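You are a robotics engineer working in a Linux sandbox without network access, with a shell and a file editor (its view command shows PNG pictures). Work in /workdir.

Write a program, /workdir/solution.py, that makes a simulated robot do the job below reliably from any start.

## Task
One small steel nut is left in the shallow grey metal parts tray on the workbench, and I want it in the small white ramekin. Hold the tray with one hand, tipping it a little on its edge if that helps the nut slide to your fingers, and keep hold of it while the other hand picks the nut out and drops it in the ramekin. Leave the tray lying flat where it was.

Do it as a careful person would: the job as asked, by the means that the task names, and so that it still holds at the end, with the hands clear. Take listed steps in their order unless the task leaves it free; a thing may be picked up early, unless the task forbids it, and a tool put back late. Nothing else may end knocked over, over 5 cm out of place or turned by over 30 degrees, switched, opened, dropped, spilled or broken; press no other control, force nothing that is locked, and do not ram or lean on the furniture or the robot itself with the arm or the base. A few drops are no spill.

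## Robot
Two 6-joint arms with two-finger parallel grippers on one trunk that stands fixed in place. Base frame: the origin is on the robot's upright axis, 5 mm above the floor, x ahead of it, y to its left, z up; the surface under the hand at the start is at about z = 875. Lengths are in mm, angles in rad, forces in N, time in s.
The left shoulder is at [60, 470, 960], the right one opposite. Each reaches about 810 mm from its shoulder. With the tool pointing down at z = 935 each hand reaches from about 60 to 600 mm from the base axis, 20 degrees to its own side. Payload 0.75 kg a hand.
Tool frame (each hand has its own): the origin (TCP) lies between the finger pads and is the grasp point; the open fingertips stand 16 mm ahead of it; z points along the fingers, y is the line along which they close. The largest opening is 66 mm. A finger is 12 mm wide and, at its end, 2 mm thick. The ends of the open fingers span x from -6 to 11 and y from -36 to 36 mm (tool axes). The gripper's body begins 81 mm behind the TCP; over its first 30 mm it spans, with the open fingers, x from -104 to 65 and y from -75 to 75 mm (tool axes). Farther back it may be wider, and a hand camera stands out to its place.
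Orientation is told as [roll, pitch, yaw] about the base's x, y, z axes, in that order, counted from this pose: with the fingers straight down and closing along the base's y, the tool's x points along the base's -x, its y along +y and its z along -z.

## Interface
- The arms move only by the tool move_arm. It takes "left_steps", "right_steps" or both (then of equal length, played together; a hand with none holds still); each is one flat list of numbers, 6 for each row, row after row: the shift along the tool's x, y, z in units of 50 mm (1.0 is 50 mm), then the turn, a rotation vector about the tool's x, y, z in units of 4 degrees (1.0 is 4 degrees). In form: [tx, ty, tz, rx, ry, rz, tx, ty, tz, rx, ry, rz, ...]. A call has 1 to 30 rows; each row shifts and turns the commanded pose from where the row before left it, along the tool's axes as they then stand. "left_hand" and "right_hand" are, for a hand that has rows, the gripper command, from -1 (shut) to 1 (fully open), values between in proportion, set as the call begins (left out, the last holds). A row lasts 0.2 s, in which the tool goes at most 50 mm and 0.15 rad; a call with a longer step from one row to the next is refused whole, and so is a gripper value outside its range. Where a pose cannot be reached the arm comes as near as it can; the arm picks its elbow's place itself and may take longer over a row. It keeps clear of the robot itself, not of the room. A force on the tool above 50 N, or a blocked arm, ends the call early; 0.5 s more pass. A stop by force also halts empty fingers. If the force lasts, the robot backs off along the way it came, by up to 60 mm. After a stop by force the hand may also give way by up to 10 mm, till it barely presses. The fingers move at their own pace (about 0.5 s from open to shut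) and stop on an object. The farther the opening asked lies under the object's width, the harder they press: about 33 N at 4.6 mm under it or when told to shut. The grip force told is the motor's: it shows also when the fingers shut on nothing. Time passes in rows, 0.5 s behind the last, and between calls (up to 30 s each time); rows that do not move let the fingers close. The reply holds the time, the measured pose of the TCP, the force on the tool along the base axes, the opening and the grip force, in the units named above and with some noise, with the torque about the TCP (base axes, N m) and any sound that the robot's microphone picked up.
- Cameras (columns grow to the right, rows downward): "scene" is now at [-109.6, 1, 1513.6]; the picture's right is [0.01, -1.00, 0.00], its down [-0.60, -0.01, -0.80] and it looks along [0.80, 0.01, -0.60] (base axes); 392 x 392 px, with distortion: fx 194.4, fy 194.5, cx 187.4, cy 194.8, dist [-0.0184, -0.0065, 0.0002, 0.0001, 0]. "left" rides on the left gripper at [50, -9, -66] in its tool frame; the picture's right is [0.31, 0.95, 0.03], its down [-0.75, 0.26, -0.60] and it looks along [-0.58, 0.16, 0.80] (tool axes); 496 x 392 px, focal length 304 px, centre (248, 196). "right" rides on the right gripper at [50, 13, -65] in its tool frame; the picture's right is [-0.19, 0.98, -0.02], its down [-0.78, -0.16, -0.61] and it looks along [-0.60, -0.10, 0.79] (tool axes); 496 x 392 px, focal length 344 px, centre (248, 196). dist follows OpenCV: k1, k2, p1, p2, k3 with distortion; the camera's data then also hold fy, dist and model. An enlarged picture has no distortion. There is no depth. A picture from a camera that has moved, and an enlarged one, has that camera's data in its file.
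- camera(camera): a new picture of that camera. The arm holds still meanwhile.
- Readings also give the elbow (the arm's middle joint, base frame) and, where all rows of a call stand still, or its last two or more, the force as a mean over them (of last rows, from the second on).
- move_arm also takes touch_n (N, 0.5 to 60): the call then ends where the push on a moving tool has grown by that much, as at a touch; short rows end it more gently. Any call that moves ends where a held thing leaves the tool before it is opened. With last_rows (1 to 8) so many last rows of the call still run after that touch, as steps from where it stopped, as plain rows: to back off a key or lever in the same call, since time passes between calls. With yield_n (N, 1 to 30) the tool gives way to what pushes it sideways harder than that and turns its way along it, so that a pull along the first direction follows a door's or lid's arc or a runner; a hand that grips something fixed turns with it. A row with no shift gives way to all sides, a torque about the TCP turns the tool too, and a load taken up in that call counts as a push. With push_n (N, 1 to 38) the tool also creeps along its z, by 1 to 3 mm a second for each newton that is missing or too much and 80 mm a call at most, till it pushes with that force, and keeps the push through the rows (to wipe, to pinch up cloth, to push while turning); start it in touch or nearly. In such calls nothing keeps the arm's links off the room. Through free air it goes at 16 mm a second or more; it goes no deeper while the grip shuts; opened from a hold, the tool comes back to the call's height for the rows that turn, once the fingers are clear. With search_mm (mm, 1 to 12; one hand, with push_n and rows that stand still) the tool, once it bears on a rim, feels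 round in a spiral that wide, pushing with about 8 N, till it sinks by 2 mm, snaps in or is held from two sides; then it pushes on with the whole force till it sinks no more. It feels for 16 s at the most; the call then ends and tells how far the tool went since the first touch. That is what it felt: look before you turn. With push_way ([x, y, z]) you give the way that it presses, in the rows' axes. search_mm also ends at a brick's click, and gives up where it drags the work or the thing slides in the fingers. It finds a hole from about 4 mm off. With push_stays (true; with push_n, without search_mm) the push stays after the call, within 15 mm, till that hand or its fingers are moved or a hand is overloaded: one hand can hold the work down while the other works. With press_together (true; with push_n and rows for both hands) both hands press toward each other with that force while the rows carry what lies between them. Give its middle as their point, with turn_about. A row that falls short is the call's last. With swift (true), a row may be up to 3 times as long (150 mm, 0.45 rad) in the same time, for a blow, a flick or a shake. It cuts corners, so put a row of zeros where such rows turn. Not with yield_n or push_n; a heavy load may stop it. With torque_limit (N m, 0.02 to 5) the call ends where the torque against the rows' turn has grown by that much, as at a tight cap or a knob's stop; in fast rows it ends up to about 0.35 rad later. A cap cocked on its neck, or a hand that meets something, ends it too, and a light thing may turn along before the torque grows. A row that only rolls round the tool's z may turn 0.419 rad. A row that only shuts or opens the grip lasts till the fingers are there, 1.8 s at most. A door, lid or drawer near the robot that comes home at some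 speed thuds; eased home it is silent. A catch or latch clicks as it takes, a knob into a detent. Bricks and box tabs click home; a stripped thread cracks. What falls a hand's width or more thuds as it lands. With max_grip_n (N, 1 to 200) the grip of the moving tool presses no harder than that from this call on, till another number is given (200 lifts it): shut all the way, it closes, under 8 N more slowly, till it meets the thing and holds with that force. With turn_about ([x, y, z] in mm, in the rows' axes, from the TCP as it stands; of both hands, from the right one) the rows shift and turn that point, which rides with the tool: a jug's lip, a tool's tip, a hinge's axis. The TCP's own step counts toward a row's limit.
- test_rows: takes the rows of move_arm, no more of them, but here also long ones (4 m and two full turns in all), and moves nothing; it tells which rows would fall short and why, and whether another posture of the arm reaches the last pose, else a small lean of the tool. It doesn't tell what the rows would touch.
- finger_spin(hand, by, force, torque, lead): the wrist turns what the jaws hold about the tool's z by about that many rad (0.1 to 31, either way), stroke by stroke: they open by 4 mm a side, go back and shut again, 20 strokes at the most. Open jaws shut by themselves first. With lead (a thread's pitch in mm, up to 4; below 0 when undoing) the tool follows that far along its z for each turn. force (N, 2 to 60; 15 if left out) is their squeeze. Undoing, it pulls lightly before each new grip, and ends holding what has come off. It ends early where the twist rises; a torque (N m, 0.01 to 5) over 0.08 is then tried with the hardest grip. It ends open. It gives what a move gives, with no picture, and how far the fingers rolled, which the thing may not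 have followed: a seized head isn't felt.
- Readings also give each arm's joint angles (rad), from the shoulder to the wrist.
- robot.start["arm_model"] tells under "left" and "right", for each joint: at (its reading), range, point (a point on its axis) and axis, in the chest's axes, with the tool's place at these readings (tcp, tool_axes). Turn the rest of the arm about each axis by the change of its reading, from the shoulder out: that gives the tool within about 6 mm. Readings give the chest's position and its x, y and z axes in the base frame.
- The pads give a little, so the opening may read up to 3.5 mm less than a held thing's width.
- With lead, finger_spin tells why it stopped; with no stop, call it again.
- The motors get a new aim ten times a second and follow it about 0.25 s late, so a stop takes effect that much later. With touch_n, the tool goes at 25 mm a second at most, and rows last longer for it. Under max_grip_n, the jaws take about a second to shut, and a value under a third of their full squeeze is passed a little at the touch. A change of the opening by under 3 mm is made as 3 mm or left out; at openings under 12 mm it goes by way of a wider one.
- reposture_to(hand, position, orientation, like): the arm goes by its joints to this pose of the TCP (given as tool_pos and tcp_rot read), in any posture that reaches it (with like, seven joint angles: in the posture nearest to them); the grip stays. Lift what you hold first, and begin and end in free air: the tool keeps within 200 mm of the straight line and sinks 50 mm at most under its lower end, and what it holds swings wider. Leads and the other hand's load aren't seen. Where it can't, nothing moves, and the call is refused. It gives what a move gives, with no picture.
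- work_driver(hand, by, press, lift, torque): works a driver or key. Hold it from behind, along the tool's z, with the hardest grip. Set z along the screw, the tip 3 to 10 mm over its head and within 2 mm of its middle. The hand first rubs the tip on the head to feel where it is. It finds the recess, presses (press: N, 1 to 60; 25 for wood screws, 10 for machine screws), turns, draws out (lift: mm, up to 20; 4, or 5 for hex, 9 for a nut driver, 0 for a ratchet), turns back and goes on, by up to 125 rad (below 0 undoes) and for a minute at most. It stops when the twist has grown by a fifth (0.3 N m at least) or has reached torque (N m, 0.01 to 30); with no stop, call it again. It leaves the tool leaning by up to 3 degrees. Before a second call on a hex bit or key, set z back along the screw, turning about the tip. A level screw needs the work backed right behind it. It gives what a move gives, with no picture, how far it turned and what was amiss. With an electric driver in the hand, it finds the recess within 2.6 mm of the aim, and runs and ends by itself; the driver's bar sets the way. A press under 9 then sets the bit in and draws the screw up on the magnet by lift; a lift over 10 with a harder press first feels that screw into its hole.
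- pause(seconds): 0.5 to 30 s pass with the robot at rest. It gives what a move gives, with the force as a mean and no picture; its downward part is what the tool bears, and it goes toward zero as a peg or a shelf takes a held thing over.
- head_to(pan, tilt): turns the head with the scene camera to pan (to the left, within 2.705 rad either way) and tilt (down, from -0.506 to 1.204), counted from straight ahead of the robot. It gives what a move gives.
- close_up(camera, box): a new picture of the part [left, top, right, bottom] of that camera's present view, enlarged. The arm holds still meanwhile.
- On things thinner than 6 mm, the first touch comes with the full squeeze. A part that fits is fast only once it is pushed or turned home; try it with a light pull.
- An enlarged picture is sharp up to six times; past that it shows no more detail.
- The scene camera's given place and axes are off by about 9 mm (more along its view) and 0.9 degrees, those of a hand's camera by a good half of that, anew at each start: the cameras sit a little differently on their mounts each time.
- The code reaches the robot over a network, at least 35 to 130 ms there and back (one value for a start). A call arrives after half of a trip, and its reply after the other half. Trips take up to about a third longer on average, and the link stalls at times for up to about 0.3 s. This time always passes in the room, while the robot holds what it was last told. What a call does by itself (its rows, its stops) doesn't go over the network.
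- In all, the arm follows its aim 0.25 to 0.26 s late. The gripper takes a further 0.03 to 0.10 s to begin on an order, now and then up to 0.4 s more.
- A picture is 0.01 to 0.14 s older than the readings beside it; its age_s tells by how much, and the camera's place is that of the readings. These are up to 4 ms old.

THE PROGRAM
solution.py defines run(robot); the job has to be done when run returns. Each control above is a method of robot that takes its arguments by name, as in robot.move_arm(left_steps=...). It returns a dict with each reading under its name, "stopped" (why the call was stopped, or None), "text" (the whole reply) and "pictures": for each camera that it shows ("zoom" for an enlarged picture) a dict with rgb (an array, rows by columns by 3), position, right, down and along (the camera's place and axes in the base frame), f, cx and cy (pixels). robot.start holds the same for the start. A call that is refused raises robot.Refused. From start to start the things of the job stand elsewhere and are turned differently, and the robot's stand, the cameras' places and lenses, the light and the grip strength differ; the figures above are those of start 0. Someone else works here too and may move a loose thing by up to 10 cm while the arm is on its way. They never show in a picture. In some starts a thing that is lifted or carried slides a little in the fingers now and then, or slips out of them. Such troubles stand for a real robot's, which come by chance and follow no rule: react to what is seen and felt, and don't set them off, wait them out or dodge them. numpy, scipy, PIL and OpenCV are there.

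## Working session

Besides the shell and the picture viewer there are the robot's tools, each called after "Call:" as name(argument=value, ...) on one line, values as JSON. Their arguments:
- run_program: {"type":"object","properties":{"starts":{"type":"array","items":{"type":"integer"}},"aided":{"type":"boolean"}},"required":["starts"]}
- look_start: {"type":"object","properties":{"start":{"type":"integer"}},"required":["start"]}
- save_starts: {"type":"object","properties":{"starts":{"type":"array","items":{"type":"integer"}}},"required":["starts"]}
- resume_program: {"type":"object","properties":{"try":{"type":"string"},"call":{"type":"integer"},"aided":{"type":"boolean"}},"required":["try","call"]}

Start 0 reads:
t: 0.0
left_tool_pos: [266.4, 116.1, 1103.1]
left_tcp_rot: [0.011, 0.004, 0.0]
left_force: [-0.3, 0.2, -1.5]
left_moment: [0.04, -0.03, -0.02]
left_grip_width: 66.0
left_grip_force: 0.1
left_joint angles: [1.044, 0.199, 0.0, 1.168, -0.002, 1.785, 1.044]
left_elbow: [118.9, 368.1, 1241.9]
right_tool_pos: [306.1, -177.0, 1103.4]
right_tcp_rot: [-0.007, 0.009, 0.002]
right_force: [0.0, 0.6, 1.2]
right_moment: [0.01, 0.04, -0.02]
right_grip_width: 66.0
right_grip_force: 0.0
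right_joint angles: [0.871, 0.101, 0.0, 1.3, 0.002, 1.752, 0.867]
right_elbow: [117.9, -401.8, 1251.9]
chest position: [0.0, -0.1, 959.9]
chest axes: [[1.0, 0.0, 0.0], [0.0, 1.0, 0.0], [0.0, 0.0, 1.0]]
head pan, tilt: [0.01, 0.641]
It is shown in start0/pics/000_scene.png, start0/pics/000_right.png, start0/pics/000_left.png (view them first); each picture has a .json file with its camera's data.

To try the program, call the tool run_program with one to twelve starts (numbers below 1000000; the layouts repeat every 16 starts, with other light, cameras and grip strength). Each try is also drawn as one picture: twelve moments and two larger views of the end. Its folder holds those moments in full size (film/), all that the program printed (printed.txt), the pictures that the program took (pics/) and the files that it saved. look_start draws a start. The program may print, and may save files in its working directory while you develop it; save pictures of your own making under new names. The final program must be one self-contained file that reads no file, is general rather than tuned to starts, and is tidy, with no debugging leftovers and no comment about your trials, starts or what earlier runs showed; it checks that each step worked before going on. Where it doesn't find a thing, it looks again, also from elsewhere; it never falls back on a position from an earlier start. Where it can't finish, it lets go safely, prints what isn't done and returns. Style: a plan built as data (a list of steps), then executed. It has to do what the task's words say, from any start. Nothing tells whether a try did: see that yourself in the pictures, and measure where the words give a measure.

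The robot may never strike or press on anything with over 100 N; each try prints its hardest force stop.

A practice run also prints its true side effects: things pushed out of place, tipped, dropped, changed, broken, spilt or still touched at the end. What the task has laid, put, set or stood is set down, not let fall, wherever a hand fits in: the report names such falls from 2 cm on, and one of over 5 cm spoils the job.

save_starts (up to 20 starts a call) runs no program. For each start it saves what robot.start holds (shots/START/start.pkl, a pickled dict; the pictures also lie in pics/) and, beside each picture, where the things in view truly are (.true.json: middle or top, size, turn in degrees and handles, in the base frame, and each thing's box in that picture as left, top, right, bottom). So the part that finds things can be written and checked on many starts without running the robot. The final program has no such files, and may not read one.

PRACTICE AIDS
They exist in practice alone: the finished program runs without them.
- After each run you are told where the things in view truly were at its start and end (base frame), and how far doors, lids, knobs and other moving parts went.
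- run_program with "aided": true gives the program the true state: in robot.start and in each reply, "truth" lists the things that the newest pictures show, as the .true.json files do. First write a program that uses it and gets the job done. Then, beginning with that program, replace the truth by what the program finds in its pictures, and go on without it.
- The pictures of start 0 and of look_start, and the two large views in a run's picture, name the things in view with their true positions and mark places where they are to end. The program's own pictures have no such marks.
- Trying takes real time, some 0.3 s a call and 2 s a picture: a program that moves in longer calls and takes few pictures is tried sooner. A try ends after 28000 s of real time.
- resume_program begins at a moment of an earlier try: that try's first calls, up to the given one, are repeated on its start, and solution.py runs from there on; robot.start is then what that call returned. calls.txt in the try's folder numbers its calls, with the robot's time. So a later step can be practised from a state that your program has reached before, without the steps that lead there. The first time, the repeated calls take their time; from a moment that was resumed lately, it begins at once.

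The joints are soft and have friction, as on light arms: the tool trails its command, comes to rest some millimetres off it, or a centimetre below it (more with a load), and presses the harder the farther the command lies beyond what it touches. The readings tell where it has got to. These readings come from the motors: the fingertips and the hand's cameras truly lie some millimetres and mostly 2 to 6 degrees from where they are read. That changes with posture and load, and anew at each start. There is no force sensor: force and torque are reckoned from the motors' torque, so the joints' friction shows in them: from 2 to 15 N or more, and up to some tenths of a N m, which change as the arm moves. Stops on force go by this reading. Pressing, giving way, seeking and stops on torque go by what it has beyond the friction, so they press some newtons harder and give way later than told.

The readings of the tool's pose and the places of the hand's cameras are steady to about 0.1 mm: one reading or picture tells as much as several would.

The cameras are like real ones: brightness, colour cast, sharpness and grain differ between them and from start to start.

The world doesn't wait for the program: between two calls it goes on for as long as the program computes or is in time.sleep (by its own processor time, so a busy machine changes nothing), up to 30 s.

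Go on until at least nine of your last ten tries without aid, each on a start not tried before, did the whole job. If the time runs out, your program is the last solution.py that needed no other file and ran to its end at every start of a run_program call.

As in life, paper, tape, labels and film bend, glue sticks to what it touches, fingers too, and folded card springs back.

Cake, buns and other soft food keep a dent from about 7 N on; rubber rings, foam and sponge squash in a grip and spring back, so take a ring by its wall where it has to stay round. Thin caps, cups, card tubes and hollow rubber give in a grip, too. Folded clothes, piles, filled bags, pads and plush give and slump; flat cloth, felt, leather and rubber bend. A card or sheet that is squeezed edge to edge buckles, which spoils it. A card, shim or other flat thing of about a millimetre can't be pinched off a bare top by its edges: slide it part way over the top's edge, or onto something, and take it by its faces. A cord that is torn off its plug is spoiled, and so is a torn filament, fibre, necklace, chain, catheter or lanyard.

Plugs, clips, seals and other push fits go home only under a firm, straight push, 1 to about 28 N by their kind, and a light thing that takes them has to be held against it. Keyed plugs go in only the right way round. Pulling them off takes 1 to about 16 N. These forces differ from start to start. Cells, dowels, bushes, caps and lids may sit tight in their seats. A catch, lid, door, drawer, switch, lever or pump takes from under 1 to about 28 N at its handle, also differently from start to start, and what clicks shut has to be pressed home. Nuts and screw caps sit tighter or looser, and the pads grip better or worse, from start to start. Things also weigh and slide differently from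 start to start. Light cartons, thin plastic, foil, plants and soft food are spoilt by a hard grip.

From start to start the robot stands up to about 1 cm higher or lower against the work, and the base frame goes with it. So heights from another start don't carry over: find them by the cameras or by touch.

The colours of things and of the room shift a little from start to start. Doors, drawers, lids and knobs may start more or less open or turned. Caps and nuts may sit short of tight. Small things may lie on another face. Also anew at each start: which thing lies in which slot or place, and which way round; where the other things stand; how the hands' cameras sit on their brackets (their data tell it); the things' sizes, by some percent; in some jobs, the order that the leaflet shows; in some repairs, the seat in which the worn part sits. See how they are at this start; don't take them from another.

```bash
cd /workdir && ls -laR . | head -50 && cat start0/pics/*.json
```

```text
.:
total 16
drwxr-xr-x  4 agent agent 4096 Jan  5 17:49 .
drwxr-xr-x 22 root  root  4096 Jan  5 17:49 ..
drwxr-xr-x  2 agent agent 4096 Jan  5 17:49 pics
drwxr-xr-x  3 agent agent 4096 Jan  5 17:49 start0

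./pics:
total 8
drwxr-xr-x 2 agent agent 4096 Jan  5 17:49 .
drwxr-xr-x 4 agent agent 4096 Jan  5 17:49 ..

./start0:
total 12
drwxr-xr-x 3 agent agent 4096 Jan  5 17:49 .
drwxr-xr-x 4 agent agent 4096 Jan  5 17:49 ..
drwxr-xr-x 2 agent agent 4096 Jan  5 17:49 pics

./start0/pics:
total 764
drwxr-xr-x 2 agent agent   4096 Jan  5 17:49 .
drwxr-xr-x 3 agent agent   4096 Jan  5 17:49 ..
-rw-r--r-- 1 agent agent    197 Jan  1  1970 000_left.json
-rw-r--r-- 1 agent agent 272249 Jan  1  1970 000_left.png
-rw-r--r-- 1 agent agent    196 Jan  1  1970 000_right.json
-rw-r--r-- 1 agent agent 278397 Jan  1  1970 000_right.png
-rw-r--r-- 1 agent agent    274 Jan  1  1970 000_scene.json
-rw-r--r-- 1 agent agent 205424 Jan  1  1970 000_scene.png
{"position": [216.4, 106.1, 1168.7], "right": [-0.3047, 0.9522, -0.0205], "down": [0.7577, 0.2554, 0.6006], "along": [0.5771, 0.1675, -0.7993], "f": 304.5, "cx": 248.0, "cy": 196.0, "age_s": 0.018}{"position": [257.7, -162.7, 1168.1], "right": [0.1865, 0.9824, 0.013], "down": [0.784, -0.1568, 0.6008], "along": [0.5922, -0.1018, -0.7993], "f": 344.3, "cx": 248.0, "cy": 196.0, "age_s": 0.019}{"position": [-109.6, 1.0, 1513.6], "right": [0.0106, -0.9999, 0.0], "down": [-0.5976, -0.0063, -0.8018], "along": [0.8018, 0.0085, -0.5976], "f": 194.4, "cx": 187.4, "cy": 194.8, "fy": 194.5, "dist": [-0.0184, -0.0065, 0.0002, 0.0001, 0], "model": "radial", "age_s": 0.026}
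```

View /workdir/start0/pics/000_scene.png

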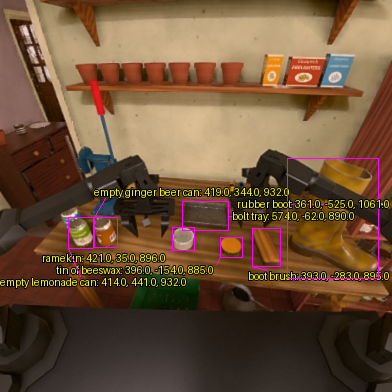

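View /workdir/start0/pics/000_right.png

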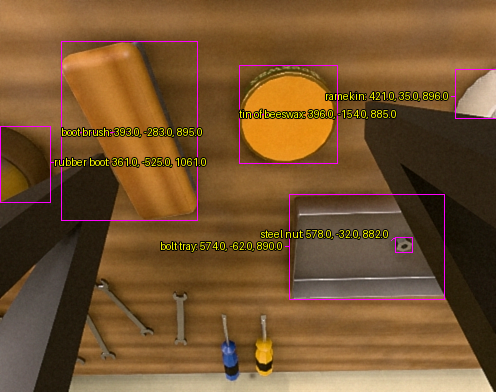

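View /workdir/start0/pics/000_left.png

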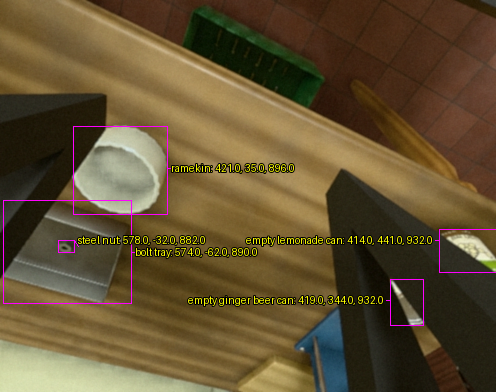

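Call:
save_starts(starts=[0,1,2,3,4,5,6,7,8,9,10,11,12,13,14,15])

```text
shots/0: start.pkl, pics/000_scene.true.json, pics/000_right.true.json, pics/000_left.true.json
shots/1: start.pkl, pics/000_scene.true.json, pics/000_right.true.json, pics/000_left.true.json
shots/2: start.pkl, pics/000_scene.true.json, pics/000_right.true.json, pics/000_left.true.json
shots/3: start.pkl, pics/000_scene.true.json, pics/000_right.true.json, pics/000_left.true.json
shots/4: start.pkl, pics/000_scene.true.json, pics/000_right.true.json, pics/000_left.true.json
shots/5: start.pkl, pics/000_scene.true.json, pics/000_right.true.json, pics/000_left.true.json
shots/6: start.pkl, pics/000_scene.true.json, pics/000_right.true.json, pics/000_left.true.json
shots/7: start.pkl, pics/000_scene.true.json, pics/000_right.true.json, pics/000_left.true.json
shots/8: start.pkl, pics/000_scene.true.json, pics/000_right.true.json, pics/000_left.true.json
shots/9: start.pkl, pics/000_scene.true.json, pics/000_right.true.json, pics/000_left.true.json
shots/10: start.pkl, pics/000_scene.true.json, pics/000_right.true.json, pics/000_left.true.json
shots/11: start.pkl, pics/000_scene.true.json, pics/000_right.true.json, pics/000_left.true.json
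shots/12: start.pkl, pics/000_scene.true.json, pics/000_right.true.json, pics/000_left.true.json
shots/13: start.pkl, pics/000_scene.true.json, pics/000_right.true.json, pics/000_left.true.json
shots/14: start.pkl, pics/000_scene.true.json, pics/000_right.true.json, pics/000_left.true.json
shots/15: start.pkl, pics/000_scene.true.json, pics/000_right.true.json, pics/000_left.true.json
```

```bash
cd /workdir && ls shots/0 shots/0/pics && cat shots/0/pics/000_scene.true.json && echo && cat shots/0/pics/000_right.true.json && python3 -c "
import pickle
d=pickle.load(open('shots/0/start.pkl','rb'))
for k,v in d.items():
    if k=='pictures':
        for c,p in v.items():
            print(c,{kk:(vv if kk!='rgb' else vv.shape) for kk,vv in p.items()})
    else: print(k,':',v)
"; nproc; free -g; python3 -V; pip list 2>/dev/null
```

```text
shots/0:
pics
start.pkl

shots/0/pics:
000_left.json
000_left.png
000_left.true.json
000_right.json
000_right.png
000_right.true.json
000_scene.json
000_scene.png
000_scene.true.json
{"time_s": 0.0, "things": [{"name": "bolt tray", "centre": [574.0, -62.0, 890.0], "size": [200.0, 140.0, 30.0], "yaw": -97.0, "tilt": 0, "foot_top_z": [875.0, 905.0], "box": [182, 201, 228, 230]}, {"name": "steel nut", "centre": [578.0, -32.0, 882.0], "size": [18.0, 16.0, 7.0], "yaw": -97.0, "tilt": 0, "foot_top_z": [879.0, 886.0]}, {"name": "ramekin", "centre": [421.0, 35.0, 896.0], "size": [84.0, 84.0, 42.0], "yaw": 176.0, "tilt": 0, "foot_top_z": [875.0, 917.0], "box": [172, 227, 194, 250]}, {"name": "tin of beeswax", "centre": [396.0, -154.0, 885.0], "size": [84.0, 84.0, 20.0], "yaw": -92.0, "tilt": 0, "foot_top_z": [875.0, 895.0], "box": [220, 237, 242, 257]}, {"name": "boot brush", "centre": [393.0, -283.0, 895.0], "size": [60.0, 160.0, 40.0], "yaw": -87.0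, "tilt": 0, "foot_top_z": [875.0, 915.0], "box": [252, 228, 280, 266]}, {"name": "empty ginger beer can", "centre": [419.0, 344.0, 932.0], "size": [66.0, 66.0, 115.0], "yaw": -141.0, "tilt": 0, "foot_top_z": [875.0, 990.0], "box": [94, 217, 117, 247]}, {"name": "rubber boot", "centre": [361.0, -525.0, 1061.0], "size": [297.0, 115.0, 372.0], "yaw": -112.0, "tilt": 0, "foot_top_z": [875.0, 1247.0], "box": [287, 158, 378, 278]}, {"name": "empty lemonade can", "centre": [414.0, 441.0, 932.0], "size": [66.0, 66.0, 115.0], "yaw": -72.0, "tilt": 0, "foot_top_z": [875.0, 990.0], "box": [68, 217, 93, 248]}]}
{"time_s": 0.0, "things": [{"name": "bolt tray", "centre": [574.0, -62.0, 890.0], "size": [200.0, 140.0, 30.0], "yaw": -97.0, "tilt": 0, "foot_top_z": [875.0, 905.0], "box": [289, 194, 444, 299]}, {"name": "steel nut", "centre": [578.0, -32.0, 882.0], "size": [18.0, 16.0, 7.0], "yaw": -97.0, "tilt": 0, "foot_top_z": [879.0, 886.0], "box": [395, 237, 412, 252]}, {"name": "ramekin", "centre": [421.0, 35.0, 896.0], "size": [84.0, 84.0, 42.0], "yaw": 176.0, "tilt": 0, "foot_top_z": [875.0, 917.0], "box": [455, 69, 496, 118]}, {"name": "tin of beeswax", "centre": [396.0, -154.0, 885.0], "size": [84.0, 84.0, 20.0], "yaw": -92.0, "tilt": 0, "foot_top_z": [875.0, 895.0], "box": [239, 65, 337, 163]}, {"name": "boot brush", "centre": [393.0, -283.0, 895.0], "size": [60.0, 160.0, 40.0], "yaw": -87.0, "tilt": 0, "foot_top_z": [875.0, 915.0], "box": [61, 41, 197, 220]}, {"name": "empty ginger beer can", "centre": [419.0, 344.0, 932.0], "size": [66.0, 66.0, 115.0], "yaw": -141.0, "tilt": 0, "foot_top_z": [875.0, 990.0]}, {"name": "rubber boot", "centre": [361.0, -525.0, 1061.0], "size": [297.0, 115.0, 372.0], "yaw": -112.0, "tilt": 0, "foot_top_z": [875.0, 1247.0], "box": [0, 126, 50, 202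]}, {"name": "empty lemonade can", "centre": [414.0, 441.0, 932.0], "size": [66.0, 66.0, 115.0], "yaw": -72.0, "tilt": 0, "foot_top_z": [875.0, 990.0]}]}stopped : None
text : t: 0.0
left_tool_pos: [266.4, 116.1, 1103.1]
left_tcp_rot: [0.011, 0.004, 0.0]
left_force: [-0.3, 0.2, -1.5]
left_moment: [0.04, -0.03, -0.02]
left_grip_width: 66.0
left_grip_force: 0.1
left_joint angles: [1.044, 0.199, 0.0, 1.168, -0.002, 1.785, 1.044]
left_elbow: [118.9, 368.1, 1241.9]
right_tool_pos: [306.1, -177.0, 1103.4]
right_tcp_rot: [-0.007, 0.009, 0.002]
right_force: [0.0, 0.6, 1.2]
right_moment: [0.01, 0.04, -0.02]
right_grip_width: 66.0
right_grip_force: 0.0
right_joint angles: [0.871, 0.101, 0.0, 1.3, 0.002, 1.752, 0.867]
right_elbow: [117.9, -401.8, 1251.9]
chest position: [0.0, -0.1, 959.9]
chest axes: [[1.0, 0.0, 0.0], [0.0, 1.0, 0.0], [0.0, 0.0, 1.0]]
head pan, tilt: [0.01, 0.641]
t : 0.0
left_tool_pos : [266.4, 116.1, 1103.1]
left_tcp_rot : [0.011, 0.004, 0.0]
left_force : [-0.3, 0.2, -1.5]
left_moment : [0.04, -0.03, -0.02]
left_grip_width : 66.0
left_grip_force : 0.1
left_joint angles : [1.044, 0.199, 0.0, 1.168, -0.002, 1.785, 1.044]
left_elbow : [118.9, 368.1, 1241.9]
right_tool_pos : [306.1, -177.0, 1103.4]
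right_tcp_rot : [-0.007, 0.009, 0.002]
right_force : [0.0, 0.6, 1.2]
right_moment : [0.01, 0.04, -0.02]
right_grip_width : 66.0
right_grip_force : 0.0
right_joint angles : [0.871, 0.101, 0.0, 1.3, 0.002, 1.752, 0.867]
right_elbow : [117.9, -401.8, 1251.9]
chest position : [0.0, -0.1, 959.9]
chest axes : [[1.0, 0.0, 0.0], [0.0, 1.0, 0.0], [0.0, 0.0, 1.0]]
head pan, tilt : [0.01, 0.641]
scene {'position': array([-1.0960e+02,  1.0000e+00,  1.5136e+03]), 'right': array([ 0.0106, -0.9999,  0.    ]), 'down': array([-0.5976, -0.0063, -0.8018]), 'along': array([ 0.8018,  0.0085, -0.5976]), 'f': 194.4, 'cx': 187.4, 'cy': 194.8, 'fy': 194.5, 'dist': array([-0.0184, -0.0065,  0.0002,  0.0001,  0.    ]), 'model': 'radial', 'age_s': 0.026, 'rgb': (392, 392, 3)}
right {'position': array([ 257.7, -162.7, 1168.1]), 'right': array([0.1865, 0.9824, 0.013 ]), 'down': array([ 0.784 , -0.1568,  0.6008]), 'along': array([ 0.5922, -0.1018, -0.7993]), 'f': 344.3, 'cx': 248.0, 'cy': 196.0, 'age_s': 0.019, 'rgb': (392, 496, 3)}
left {'position': array([ 216.4,  106.1, 1168.7]), 'right': array([-0.3047,  0.9522, -0.0205]), 'down': array([0.7577, 0.2554, 0.6006]), 'along': array([ 0.5771,  0.1675, -0.7993]), 'f': 304.5, 'cx': 248.0, 'cy': 196.0, 'age_s': 0.018, 'rgb': (392, 496, 3)}
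arm_model : {'left': {'at': [1.04388, 0.19967, 0.0, 1.16728, -0.00192, 1.7853, 1.04336], 'range': [[-3.05433, 3.05433], [-1.81514, 1.22173], [0.0, 0.0], [0.03491, 3.10669], [-3.05433, 3.05433], [-1.8326, 2.19911], [-3.05433, 3.05433]], 'point': [[60.0, 470.0, -48.0], [60.0, 470.0, 0.0], [60.0, 470.0, 0.0], [119.3, 368.1, 282.2], [217.8, 198.8, 322.7], [267.0, 114.2, 343.0], [266.7, 115.2, 238.2]], 'axis': [[0.0, 0.0, -1.0], [0.8643, 0.5029, 0.0], [0.0, 0.0, 0.0], [0.8643, 0.5029, 0.0], [-0.4925, 0.8464, -0.2025], [0.8641, 0.5033, 0.0019], [0.0037, -0.01, 0.9999]], 'slides': [False, False, False, False, False, False, False], 'tcp': [266.4, 116.2, 143.2], 'tool_axes': [[-1.0, -0.0008, 0.0029], [-0.0007, 1.0, 0.01], [-0.0029, 0.01, -0.9999]]}, 'right': {'at': [0.87074, 0.10088, 0.0, 1.30027, 0.00244, 1.75266, 0.86778], 'range': [[-3.05433, 3.05433], [-1.81514, 1.22173], [0.0, 0.0], [0.03491, 3.10669], [-3.05433, 3.05433], [-1.8326, 2.19911], [-3.05433, 3.05433]], 'point': [[60.0, -470.0, -48.1], [60.0, -470.0, 0.0], [60.0, -470.0, 0.0], [117.7, -401.6, 292.5], [244.7, -250.8, 326.2], [308.2, -175.4, 343.1], [307.2, -176.3, 238.3]], 'axis': [[0.0, 0.0, 1.0], [-0.7648, 0.6443, 0.0], [0.0, 0.0, 0.0], [-0.7648, 0.6443, 0.0], [0.6351, 0.7538, 0.1687], [-0.765, 0.644, 0.0024], [-0.0097, -0.0079, -0.9999]], 'slides': [False, False, False, False, False, False, False], 'tcp': [306.3, -177.0, 143.4], 'tool_axes': [[-1.0, -0.0024, 0.009], [-0.0025, 1.0, -0.0078], [-0.0089, -0.0079, -0.9999]]}}
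2
               total        used        free      shared  buff/cache   available
Mem:               3           0           3           0           0           3
Swap:              0           0           0
Python 3.13.15
```

```bash
cd /workdir && python3 -c "
from PIL import Image
ims=[Image.open(f'shots/{i}/pics/000_scene.png') for i in range(16)]
W=Image.new('RGB',(392*4,392*4))
for i,im in enumerate(ims): W.paste(im,((i%4)*392,(i//4)*392))
W.save('m_scene.png')
"
```

```text
(no output)
```

View /workdir/m_scene.png

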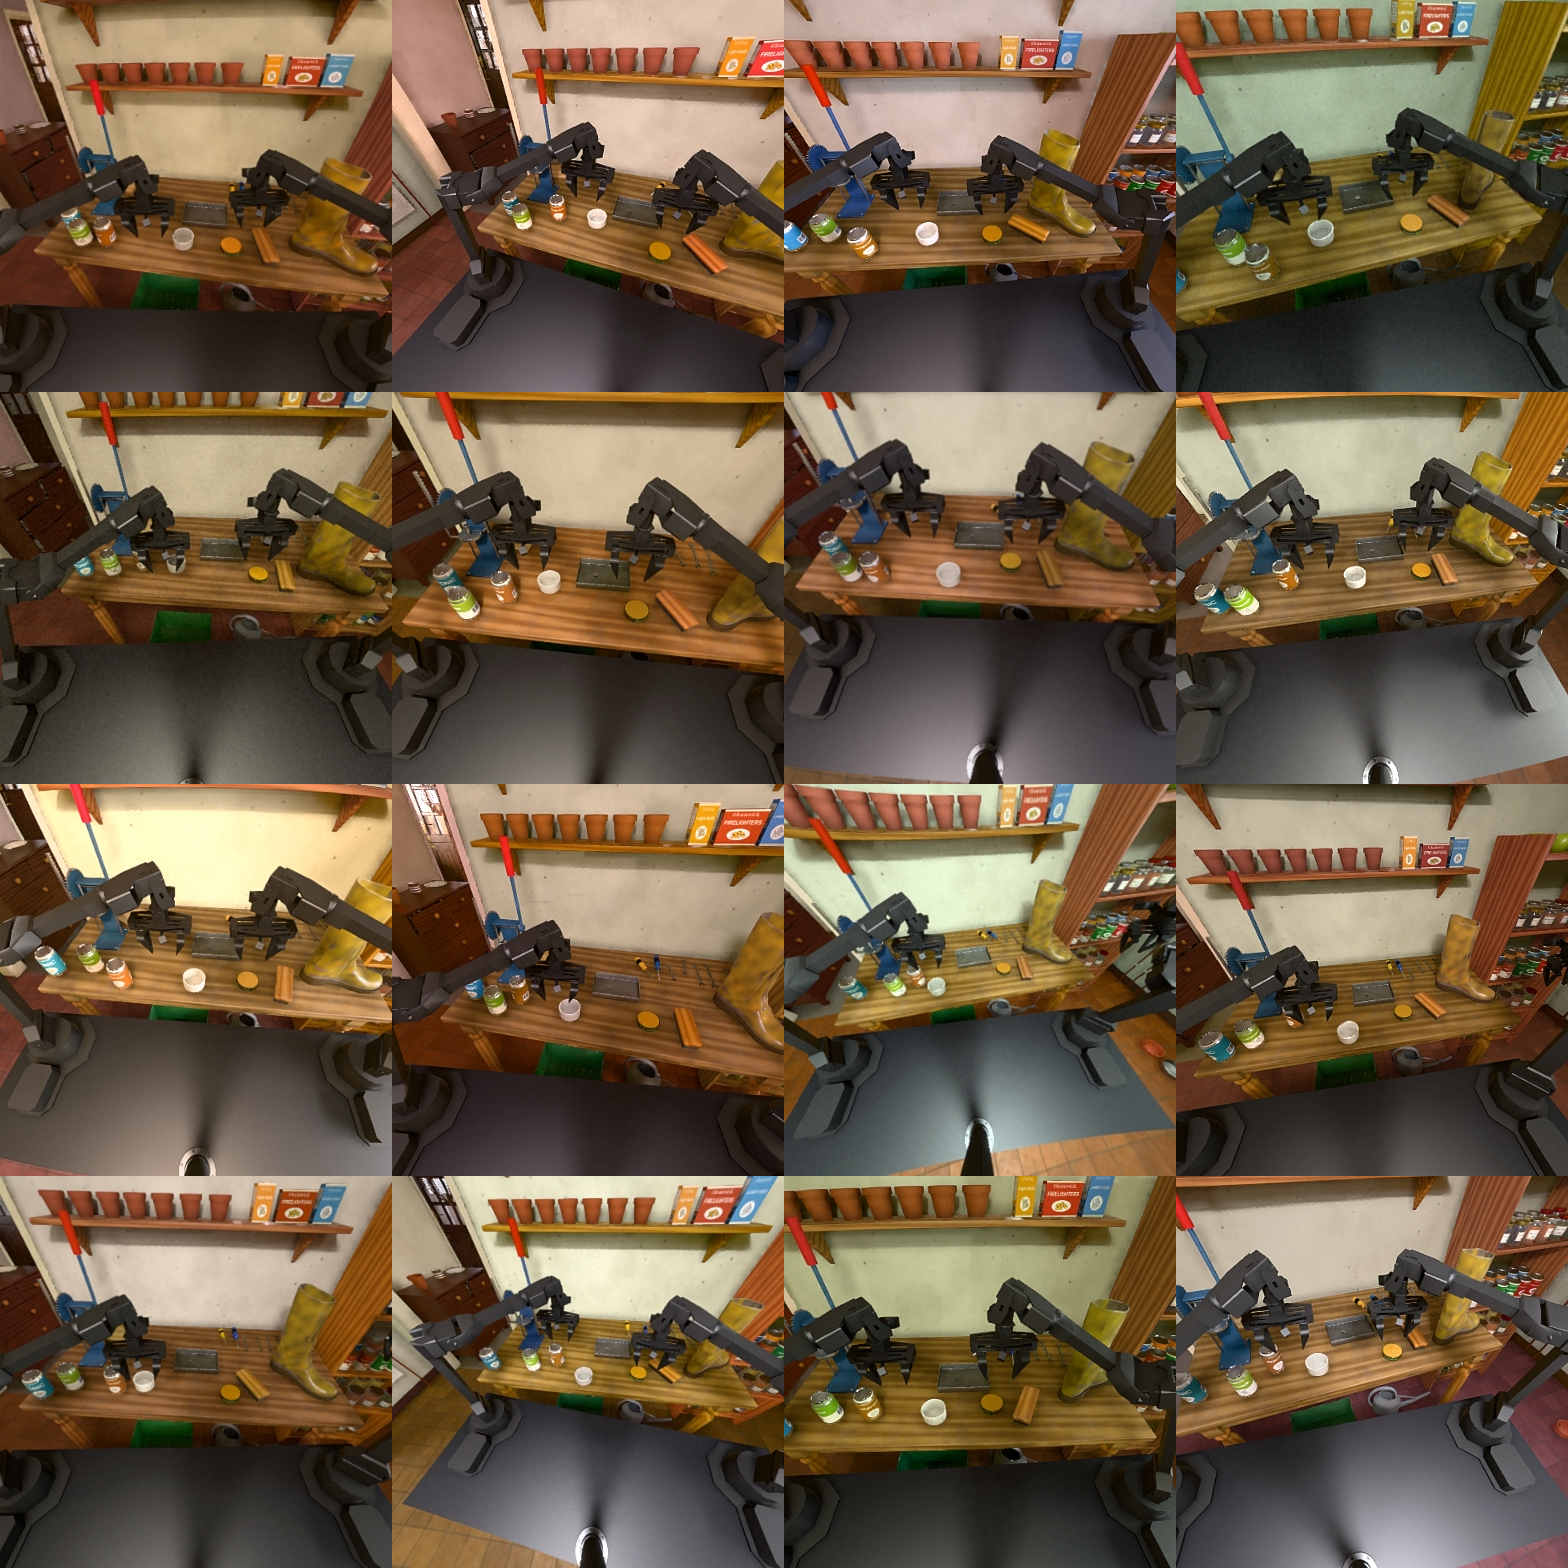

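```bash
cd /workdir && cat > lst.py <<'E'
import pickle,json,sys
for i in map(int,sys.argv[1:]):
    d=pickle.load(open(f'shots/{i}/start.pkl','rb'))
    T={}
    for c in ('scene','left','right'):
        for t in json.load(open(f'shots/{i}/pics/000_{c}.true.json'))['things']: T[t['name']]=t
    print('=====',i,'L',d['left_tool_pos'],d['left_tcp_rot'],'R',d['right_tool_pos'],d['right_tcp_rot'],d['right_joint angles'],'head',d['head pan, tilt'], 'chest',d['chest position'])
    print('  cams',{c:(p['f'],p['rgb'].shape,p['position'].tolist(),p.get('model')) for c,p in d['pictures'].items()})
    for n,t in T.items(): print('  ',n,t['centre'],t['size'],t['yaw'],t['tilt'],t['foot_top_z'])
E
python3 lst.py $(seq 0 15)
```

```text
===== 0 L [266.4, 116.1, 1103.1] [0.011, 0.004, 0.0] R [306.1, -177.0, 1103.4] [-0.007, 0.009, 0.002] [0.871, 0.101, 0.0, 1.3, 0.002, 1.752, 0.867] head [0.01, 0.641] chest [0.0, -0.1, 959.9]
  cams {'scene': (194.4, (392, 392, 3), [-109.6, 1.0, 1513.6], 'radial'), 'right': (344.3, (392, 496, 3), [257.7, -162.7, 1168.1], None), 'left': (304.5, (392, 496, 3), [216.4, 106.1, 1168.7], None)}
   bolt tray [574.0, -62.0, 890.0] [200.0, 140.0, 30.0] -97.0 0 [875.0, 905.0]
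   steel nut [578.0, -32.0, 882.0] [18.0, 16.0, 7.0] -97.0 0 [879.0, 886.0]
   ramekin [421.0, 35.0, 896.0] [84.0, 84.0, 42.0] 176.0 0 [875.0, 917.0]
   tin of beeswax [396.0, -154.0, 885.0] [84.0, 84.0, 20.0] -92.0 0 [875.0, 895.0]
   boot brush [393.0, -283.0, 895.0] [60.0, 160.0, 40.0] -87.0 0 [875.0, 915.0]
   empty ginger beer can [419.0, 344.0, 932.0] [66.0, 66.0, 115.0] -141.0 0 [875.0, 990.0]
   rubber boot [361.0, -525.0, 1061.0] [297.0, 115.0, 372.0] -112.0 0 [875.0, 1247.0]
   empty lemonade can [414.0, 441.0, 932.0] [66.0, 66.0, 115.0] -72.0 0 [875.0, 990.0]
===== 1 L [303.2, 183.6, 1136.5] [0.009, 0.007, -0.001] R [278.4, -80.9, 1107.4] [-0.012, 0.009, 0.002] [1.058, 0.365, 0.0, 0.909, 0.002, 1.885, 1.058] head [0.325, 0.709] chest [0.1, 0.2, 959.9]
  cams {'scene': (186.9, (392, 392, 3), [-117.6, 30.1, 1507.1], 'radial'), 'right': (331.3, (392, 496, 3), [227.0, -65.4, 1175.5], None), 'left': (328.6, (392, 496, 3), [250.7, 169.4, 1203.1], None)}
   bolt tray [530.0, 27.0, 896.0] [200.0, 140.0, 30.0] -89.0 0 [881.0, 911.0]
   ramekin [424.0, 186.0, 902.0] [84.0, 84.0, 42.0] -169.0 0 [881.0, 923.0]
   tin of beeswax [342.0, -88.0, 891.0] [84.0, 84.0, 20.0] -91.0 0 [881.0, 901.0]
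   boot brush [378.0, -239.0, 901.0] [60.0, 160.0, 40.0] -49.0 0 [881.0, 921.0]
   empty ginger beer can [399.0, 359.0, 938.0] [66.0, 66.0, 115.0] -66.0 0 [881.0, 996.0]
   empty lemonade can [302.0, 481.0, 938.0] [66.0, 66.0, 115.0] -73.0 0 [881.0, 996.0]
   rubber boot [468.0, -454.0, 1067.0] [297.0, 115.0, 372.0] -77.0 0 [881.0, 1253.0]Traceback (most recent call last):
  File "/workdir/lst.py", line 9, in <module>
    for n,t in T.items(): print('  ',n,t['centre'],t['size'],t['yaw'],t['tilt'],t['foot_top_z'])
                                                   ~^^^^^^^^
KeyError: 'size'
```

```bash
cd /workdir && cat > lst.py <<'E'
import pickle,json,sys
for i in map(int,sys.argv[1:]):
    d=pickle.load(open(f'shots/{i}/start.pkl','rb'))
    T={}
    for c in ('scene','left','right'):
        for t in json.load(open(f'shots/{i}/pics/000_{c}.true.json'))['things']: T[t['name']]=t
    print('=====',i,'L',d['left_tool_pos'],d['left_tcp_rot'],'R',d['right_tool_pos'],d['right_tcp_rot'],d['right_joint angles'],'head',d['head pan, tilt'])
    print('  cams',{c:(p['f'],p['position'].tolist() if c=='scene' else '',p.get('model')) for c,p in d['pictures'].items()})
    s=''
    for n,t in T.items():
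        if n in('bolt tray','steel nut','ramekin'): print('  ',n,t['centre'],t['size'],t['yaw'],t['tilt'],t['foot_top_z'])
        elif 'size' in t: s+=f" {n.split()[-1]}:{[int(v) for v in t['centre'][:2]]}"+(f"/{t['yaw']}" if 'boot' in n else '')
        else: s+=' '+str(t)
    print('  ',s)
E
python3 lst.py $(seq 0 15)
```

```text
===== 0 L [266.4, 116.1, 1103.1] [0.011, 0.004, 0.0] R [306.1, -177.0, 1103.4] [-0.007, 0.009, 0.002] [0.871, 0.101, 0.0, 1.3, 0.002, 1.752, 0.867] head [0.01, 0.641]
  cams {'scene': (194.4, [-109.6, 1.0, 1513.6], 'radial'), 'right': (344.3, '', None), 'left': (304.5, '', None)}
   bolt tray [574.0, -62.0, 890.0] [200.0, 140.0, 30.0] -97.0 0 [875.0, 905.0]
   steel nut [578.0, -32.0, 882.0] [18.0, 16.0, 7.0] -97.0 0 [879.0, 886.0]
   ramekin [421.0, 35.0, 896.0] [84.0, 84.0, 42.0] 176.0 0 [875.0, 917.0]
    beeswax:[396, -154] brush:[393, -283]/-87.0 can:[419, 344] boot:[361, -525]/-112.0 can:[414, 441]
===== 1 L [303.2, 183.6, 1136.5] [0.009, 0.007, -0.001] R [278.4, -80.9, 1107.4] [-0.012, 0.009, 0.002] [1.058, 0.365, 0.0, 0.909, 0.002, 1.885, 1.058] head [0.325, 0.709]
  cams {'scene': (186.9, [-117.6, 30.1, 1507.1], 'radial'), 'right': (331.3, '', None), 'left': (328.6, '', None)}
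   bolt tray [530.0, 27.0, 896.0] [200.0, 140.0, 30.0] -89.0 0 [881.0, 911.0]
   ramekin [424.0, 186.0, 902.0] [84.0, 84.0, 42.0] -169.0 0 [881.0, 923.0]
    beeswax:[342, -88] brush:[378, -239]/-49.0 can:[399, 359] can:[302, 481] boot:[468, -454]/-77.0 {'name': 'can crusher ram', 'centre': [525.0, 529.0, 1058.0], 'moves': 'slides', 'axis': [0.0, 0.0, -1.0], 'now': -0.0, 'shut_open': [0.0, 122.0]} {'name': 'can crusher lever', 'centre': [571.0, 495.0, 1244.0], 'handles': [[572.0, 452.0, 1381.0]], 'moves': 'turns', 'axis': [0.02, -1.0, 0.0], 'pivot': [572.0, 452.0, 1116.0], 'now': -0.0, 'shut_open': [0.0, 115.0]} can:[356, 572]
===== 2 L [312.3, 167.1, 1106.3] [0.009, 0.005, 0.0] R [276.0, -88.9, 1104.8] [-0.011, 0.009, 0.0] [1.054, 0.323, 0.0, 0.983, 0.003, 1.852, 1.054] head [-0.084, 0.714]
  cams {'scene': (185.6, [-113.3, -7.9, 1506.6], 'radial'), 'right': (330.8, '', None), 'left': (295.7, '', None)}
   bolt tray [534.0, 28.0, 893.0] [200.0, 140.0, 30.0] -92.0 0 [878.0, 908.0]
   steel nut [535.0, 58.0, 885.0] [16.0, 14.0, 6.0] -92.0 0 [882.0, 888.0]
   ramekin [358.0, 154.0, 899.0] [84.0, 84.0, 42.0] -42.0 0 [878.0, 920.0]
    beeswax:[342, -100] can:[307, 369] brush:[352, -249]/-41.0 boot:[406, -406]/-127.0 can:[386, 537] {'name': 'can crusher ram', 'centre': [554.0, 529.0, 1055.0], 'moves': 'slides', 'axis': [0.0, 0.0, -1.0], 'now': -0.0, 'shut_open': [0.0, 122.0]}
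===== 3 L [274.9, 93.2, 1108.4] [0.01, 0.009, 0.0] R [315.2, -162.9, 1109.5] [-0.007, 0.009, 0.002] [0.878, 0.166, 0.0, 1.192, 0.002, 1.794, 0.874] head [-0.215, 0.7]
  cams {'scene': (221.1, [-114.5, -20.2, 1507.9], 'radial'), 'right': (340.2, '', None), 'left': (296.4, '', None)}
   bolt tray [546.0, -97.0, 896.0] [200.0, 140.0, 30.0] -85.0 0 [881.0, 911.0]
   ramekin [383.0, 76.0, 902.0] [84.0, 84.0, 42.0] 111.0 0 [881.0, 923.0]
    can:[277, 234] beeswax:[372, -237] can:[347, 331] brush:[401, -386]/-63.0 {'name': 'can crusher ram', 'centre': [511.0, 403.0, 1059.0], 'moves': 'slides', 'axis': [0.0, 0.0, -1.0], 'now': -0.0, 'shut_open': [0.0, 122.0]} {'name': 'can crusher lever', 'centre': [559.0, 372.0, 1244.0], 'handles': [[562.0, 330.0, 1381.0]], 'moves': 'turns', 'axis': [0.08, -1.0, 0.0], 'pivot': [562.0, 330.0, 1116.0], 'now': -0.0, 'shut_open': [0.0, 115.0]} boot:[510, -569]/-46.0 can:[276, 491]
===== 4 L [283.6, 62.4, 1102.0] [0.012, 0.007, -0.002] R [291.6, -201.4, 1126.3] [-0.007, 0.005, 0.0] [0.859, 0.016, 0.0, 1.332, 0.002, 1.805, 0.857] head [-0.028, 0.833]
  cams {'scene': (194.6, [-119.4, -2.4, 1495.7], 'radial'), 'right': (294.1, '', None), 'left': (331.5, '', None)}
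   bolt tray [613.0, -165.0, 890.0] [200.0, 140.0, 30.0] -96.0 0 [875.0, 905.0]
   steel nut [616.0, -135.0, 882.0] [18.0, 16.0, 7.0] -96.0 0 [879.0, 886.0]
   ramekin [517.0, 50.0, 896.0] [84.0, 84.0, 42.0] 38.0 0 [875.0, 917.0]
    beeswax:[445, -300] can:[521, 198] brush:[426, -405]/-100.0 can:[491, 323] boot:[411, -609]/-115.0
===== 5 L [290.6, 203.7, 1104.6] [0.01, 0.006, 0.0] R [284.8, -59.1, 1102.7] [-0.016, 0.005, 0.0] [1.072, 0.471, 0.0, 0.754, -0.002, 1.934, 1.07] head [0.106, 0.883]
  cams {'scene': (213.2, [-123.0, 9.0, 1491.4], 'radial'), 'right': (335.7, '', None), 'left': (292.3, '', None)}
   bolt tray [489.0, 9.0, 891.0] [200.0, 140.0, 30.0] -90.0 0 [876.0, 906.0]
   steel nut [489.0, 39.0, 883.0] [17.0, 15.0, 7.0] -90.0 0 [880.0, 887.0]
   ramekin [418.0, 208.0, 897.0] [84.0, 84.0, 42.0] -168.0 0 [876.0, 918.0]
    can:[340, 343] beeswax:[330, -112] brush:[342, -242]/-59.0 can:[261, 451] {'name': 'can crusher ram', 'centre': [496.0, 510.0, 1054.0], 'moves': 'slides', 'axis': [0.0, 0.0, -1.0], 'now': -0.0, 'shut_open': [0.0, 122.0]} {'name': 'can crusher lever', 'centre': [542.0, 475.0, 1239.0], 'handles': [[541.0, 433.0, 1376.0]], 'moves': 'turns', 'axis': [-0.01, -1.0, 0.0], 'pivot': [541.0, 433.0, 1111.0], 'now': -0.0, 'shut_open': [0.0, 115.0]} can:[356, 558] boot:[366, -479]/-63.0
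===== 6 L [300.6, 187.7, 1111.8] [0.011, 0.01, 0.0] R [275.4, -91.2, 1111.0] [-0.014, 0.007, 0.002] [1.054, 0.321, 0.0, 0.963, 0.0, 1.873, 1.052] head [0.052, 0.944]
  cams {'scene': (205.3, [-126.6, 4.2, 1486.4], 'radial'), 'right': (340.3, '', None), 'left': (283.9, '', None)}
   bolt tray [528.0, 40.0, 899.0] [200.0, 140.0, 30.0] -92.0 0 [884.0, 914.0]
   ramekin [311.0, 142.0, 905.0] [84.0, 84.0, 42.0] -162.0 0 [884.0, 926.0]
    beeswax:[388, -83] brush:[351, -221]/-81.0 can:[304, 397] boot:[444, -404]/-110.0 can:[307, 499] {'name': 'can crusher ram', 'centre': [548.0, 541.0, 1062.0], 'moves': 'slides', 'axis': [0.0, 0.0, -1.0], 'now': -0.0, 'shut_open': [0.0, 122.0]} can:[405, 590]
===== 7 L [267.8, 112.2, 1115.0] [0.01, 0.007, 0.0] R [310.9, -170.3, 1114.3] [-0.01, 0.009, -0.002] [0.873, 0.141, 0.0, 1.211, 0.0, 1.805, 0.873] head [-0.136, 0.951]
  cams {'scene': (190.7, [-127.7, -10.9, 1485.8], 'radial'), 'right': (331.0, '', None), 'left': (309.6, '', None)}
   bolt tray [552.0, -85.0, 902.0] [200.0, 140.0, 30.0] -87.0 0 [887.0, 917.0]
   ramekin [388.0, 28.0, 908.0] [84.0, 84.0, 42.0] -44.0 0 [887.0, 929.0]
    beeswax:[400, -242] can:[396, 280] brush:[393, -332]/-87.0 can:[297, 408] {'name': 'can crusher ram', 'centre': [534.0, 416.0, 1064.0], 'moves': 'slides', 'axis': [0.0, 0.0, -1.0], 'now': -0.0, 'shut_open': [0.0, 122.0]} boot:[504, -544]/-131.0 {'name': 'can crusher lever', 'centre': [581.0, 383.0, 1249.0], 'handles': [[582.0, 341.0, 1387.0]], 'moves': 'turns', 'axis': [0.05, -1.0, 0.0], 'pivot': [582.0, 341.0, 1122.0], 'now': -0.0, 'shut_open': [0.0, 115.0]} can:[316, 512]
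===== 8 L [260.5, 128.8, 1109.2] [0.01, 0.004, 0.0] R [260.8, -125.7, 1108.9] [-0.016, 0.009, 0.002] [1.044, 0.168, 0.0, 1.192, 0.0, 1.799, 1.04] head [0.086, 0.899]
  cams {'scene': (193.5, [-123.8, 7.1, 1490.1], 'radial'), 'right': (295.5, '', None), 'left': (301.0, '', None)}
   bolt tray [518.0, -26.0, 896.0] [200.0, 140.0, 30.0] -91.0 0 [881.0, 911.0]
   steel nut [519.0, 4.0, 888.0] [16.0, 14.0, 6.0] -91.0 0 [885.0, 891.0]
   ramekin [314.0, 53.0, 902.0] [84.0, 84.0, 42.0] -9.0 0 [881.0, 923.0]
    beeswax:[336, -149] can:[294, 319] brush:[322, -278]/-104.0 can:[359, 456] boot:[374, -503]/-92.0 {'name': 'can crusher ram', 'centre': [535.0, 475.0, 1058.0], 'moves': 'slides', 'axis': [0.0, 0.0, -1.0], 'now': -0.0, 'shut_open': [0.0, 122.0]}
===== 9 L [273.2, 99.8, 1109.1] [0.012, 0.005, 0.0] R [312.7, -730.5, 1109.2] [0.0, -0.004, 0.0] [-0.801, 0.023, 0.0, 1.379, 0.002, 1.738, -0.801] head [0.084, 0.693]
  cams {'scene': (203.3, [-112.3, 7.8, 1508.6], 'radial'), 'right': (351.7, '', None), 'left': (333.4, '', None)}
   bolt tray [563.0, -100.0, 896.0] [200.0, 140.0, 30.0] -96.0 0 [881.0, 911.0]
   ramekin [406.0, 87.0, 902.0] [84.0, 84.0, 42.0] 145.0 0 [881.0, 924.0]
    boot:[423, -593]/-151.0 can:[462, 300] can:[396, 375] beans:[570, -966] beeswax:[387, -213] spanner:[665, -631] brush:[361, -343]/-93.0
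===== 10 L [263.0, 122.7, 1127.1] [0.012, 0.005, 0.0] R [266.4, -641.7, 1118.0] [0.018, 0.021, 0.0] [-0.695, -0.267, 0.0, 1.662, -0.002, 1.775, -0.695] head [-0.122, 0.906]
  cams {'scene': (145.1, [-124.5, -10.2, 1489.5], 'radial'), 'right': (290.8, '', None), 'left': (307.2, '', None)}
   bolt tray [562.0, -51.0, 890.0] [200.0, 140.0, 30.0] -85.0 0 [875.0, 905.0]
   ramekin [350.0, 150.0, 896.0] [84.0, 84.0, 42.0] -7.0 0 [875.0, 917.0]
    can:[401, 245] can:[353, 337] boot:[544, -501]/-123.0 {'name': 'can crusher ram', 'centre': [519.0, 449.0, 1052.0], 'moves': 'slides', 'axis': [0.0, 0.0, -1.0], 'now': -0.0, 'shut_open': [0.0, 122.0]} brush:[425, -326]/-94.0 {'name': 'can crusher lever', 'centre': [568.0, 418.0, 1238.0], 'handles': [[572.0, 376.0, 1375.0]], 'moves': 'turns', 'axis': [0.09, -1.0, 0.0], 'pivot': [572.0, 376.0, 1110.0], 'now': -0.0, 'shut_open': [0.0, 115.0]}
===== 11 L [261.8, 125.6, 1107.8] [0.011, 0.005, 0.0] R [318.9, -728.5, 1095.2] [0.025, 0.026, -0.002] [-0.784, 0.054, 0.0, 1.389, -0.002, 1.735, -0.784] head [-0.15, 0.696]
  cams {'scene': (181.5, [-113.1, -14.2, 1508.3], 'radial'), 'right': (344.1, '', None), 'left': (317.9, '', None)}
   bolt tray [581.0, -69.0, 894.0] [200.0, 140.0, 30.0] -88.0 0 [879.0, 909.0]
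   ramekin [352.0, 53.0, 900.0] [84.0, 84.0, 42.0] -22.0 0 [879.0, 921.0]
    can:[450, 276] boot:[536, -539]/-123.0 can:[368, 417] jam:[704, -920] beeswax:[434, -193] can:[330, 508] {'name': 'can crusher ram', 'centre': [568.0, 432.0, 1057.0], 'moves': 'slides', 'axis': [0.0, 0.0, -1.0], 'now': -0.0, 'shut_open': [0.0, 122.0]}
===== 12 L [261.9, 125.4, 1114.7] [0.009, 0.006, 0.002] R [343.1, -694.6, 1111.8] [0.003, 0.0, 0.0] [-0.672, 0.024, 0.0, 1.368, 0.002, 1.752, -0.672] head [-0.016, 0.756]
  cams {'scene': (190.2, [-115.0, -1.5, 1502.7], 'radial'), 'right': (281.6, '', None), 'left': (334.0, '', None)}
   bolt tray [560.0, -46.0, 901.0] [200.0, 140.0, 30.0] -94.0 0 [886.0, 916.0]
   steel nut [562.0, -16.0, 894.0] [17.0, 15.0, 6.0] -94.0 0 [890.0, 897.0]
   ramekin [425.0, 178.0, 907.0] [84.0, 84.0, 42.0] -135.0 0 [886.0, 929.0]
    can:[397, 280] boot:[448, -500]/-138.0 jam:[597, -819] beans:[591, -911] beeswax:[366, -174] can:[417, 461] spanner:[713, -587] sweetcorn:[698, -830]
===== 13 L [344.1, 238.4, 1099.8] [0.007, 0.007, 0.0] R [273.6, -96.3, 1098.4] [-0.012, 0.006, 0.0] [1.052, 0.283, 0.0, 1.063, 0.0, 1.81, 1.051] head [0.22, 0.855]
  cams {'scene': (154.3, [-122.8, 18.8, 1493.8], 'radial'), 'right': (312.8, '', None), 'left': (322.6, '', None)}
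   bolt tray [568.0, 32.0, 886.0] [200.0, 140.0, 30.0] -85.0 0 [871.0, 901.0]
   ramekin [330.0, 147.0, 892.0] [84.0, 84.0, 42.0] 97.0 0 [871.0, 913.0]
    can:[406, 305] can:[346, 416] beeswax:[412, -111] brush:[450, -234]/-45.0 {'name': 'can crusher ram', 'centre': [526.0, 532.0, 1049.0], 'moves': 'slides', 'axis': [0.0, 0.0, -1.0], 'now': -0.0, 'shut_open': [0.0, 122.0]} {'name': 'can crusher lever', 'centre': [575.0, 502.0, 1234.0], 'handles': [[579.0, 459.0, 1371.0]], 'moves': 'turns', 'axis': [0.09, -1.0, 0.0], 'pivot': [579.0, 459.0, 1106.0], 'now': -0.0, 'shut_open': [0.0, 115.0]} can:[312, 624] boot:[545, -455]/-49.0
===== 14 L [297.8, 192.0, 1112.1] [0.009, 0.007, 0.0] R [278.8, -82.7, 1134.8] [-0.012, 0.005, 0.0] [1.058, 0.408, 0.0, 0.742, -0.002, 2.005, 1.056] head [-0.082, 0.74]
  cams {'scene': (213.0, [-114.5, -7.6, 1504.0], 'radial'), 'right': (318.7, '', None), 'left': (314.1, '', None)}
   bolt tray [517.0, 4.0, 898.0] [200.0, 140.0, 30.0] -92.0 0 [883.0, 913.0]
   steel nut [518.0, 34.0, 891.0] [18.0, 16.0, 7.0] -92.0 0 [887.0, 894.0]
   ramekin [343.0, 110.0, 904.0] [84.0, 84.0, 42.0] 104.0 0 [883.0, 926.0]
    can:[359, 327] beeswax:[375, -94] brush:[355, -214]/-118.0 can:[353, 460] {'name': 'can crusher ram', 'centre': [537.0, 505.0, 1061.0], 'moves': 'slides', 'axis': [0.0, 0.0, -1.0], 'now': -0.0, 'shut_open': [0.0, 122.0]} boot:[456, -477]/-57.0 {'name': 'can crusher lever', 'centre': [581.0, 469.0, 1246.0], 'handles': [[580.0, 426.0, 1383.0]], 'moves': 'turns', 'axis': [-0.03, -1.0, 0.0], 'pivot': [580.0, 426.0, 1118.0], 'now': -0.0, 'shut_open': [0.0, 115.0]}
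===== 15 L [278.2, 85.0, 1127.2] [0.012, 0.005, 0.0] R [289.9, -204.0, 1104.7] [-0.007, 0.005, 0.0] [0.859, -0.009, 0.0, 1.433, 0.0, 1.728, 0.857] head [-0.208, 0.895]
  cams {'scene': (205.6, [-125.1, -17.2, 1490.4], 'radial'), 'right': (336.6, '', None), 'left': (322.4, '', None)}
   bolt tray [593.0, -123.0, 891.0] [200.0, 140.0, 30.0] -84.0 0 [876.0, 906.0]
   steel nut [589.0, -93.0, 883.0] [17.0, 15.0, 7.0] -84.0 0 [880.0, 886.0]
   ramekin [405.0, 35.0, 897.0] [84.0, 84.0, 42.0] 136.0 0 [876.0, 918.0]
    beeswax:[422, -270] can:[436, 193] can:[348, 287] brush:[492, -388]/-87.0 {'name': 'can crusher ram', 'centre': [541.0, 376.0, 1053.0], 'moves': 'slides', 'axis': [0.0, 0.0, -1.0], 'now': -0.0, 'shut_open': [0.0, 122.0]} {'name': 'can crusher lever', 'centre': [590.0, 346.0, 1238.0], 'handles': [[595.0, 304.0, 1376.0]], 'moves': 'turns', 'axis': [0.11, -0.99, 0.0], 'pivot': [595.0, 304.0, 1111.0], 'now': -0.0, 'shut_open': [0.0, 115.0]} can:[356, 459] boot:[501, -604]/-64.0
```

```bash
cd /workdir && python3 -c "
from PIL import Image
for c in ('right','left'):
    ims=[Image.open(f'shots/{i}/pics/000_{c}.png') for i in range(16)]
    W=Image.new('RGB',(496*4,392*4))
    for i,im in enumerate(ims): W.paste(im,((i%4)*496,(i//4)*392))
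    W.save(f'm_{c}.png')
"; python3 -c "import cv2,scipy,numpy;print(cv2.__version__,scipy.__version__,numpy.__version__)"; python3 -c "import matplotlib"
```

```text
4.12.0 1.16.1 2.3.5Traceback (most recent call last):
  File "<string>", line 1, in <module>
    import matplotlib
ModuleNotFoundError: No module named 'matplotlib'
```

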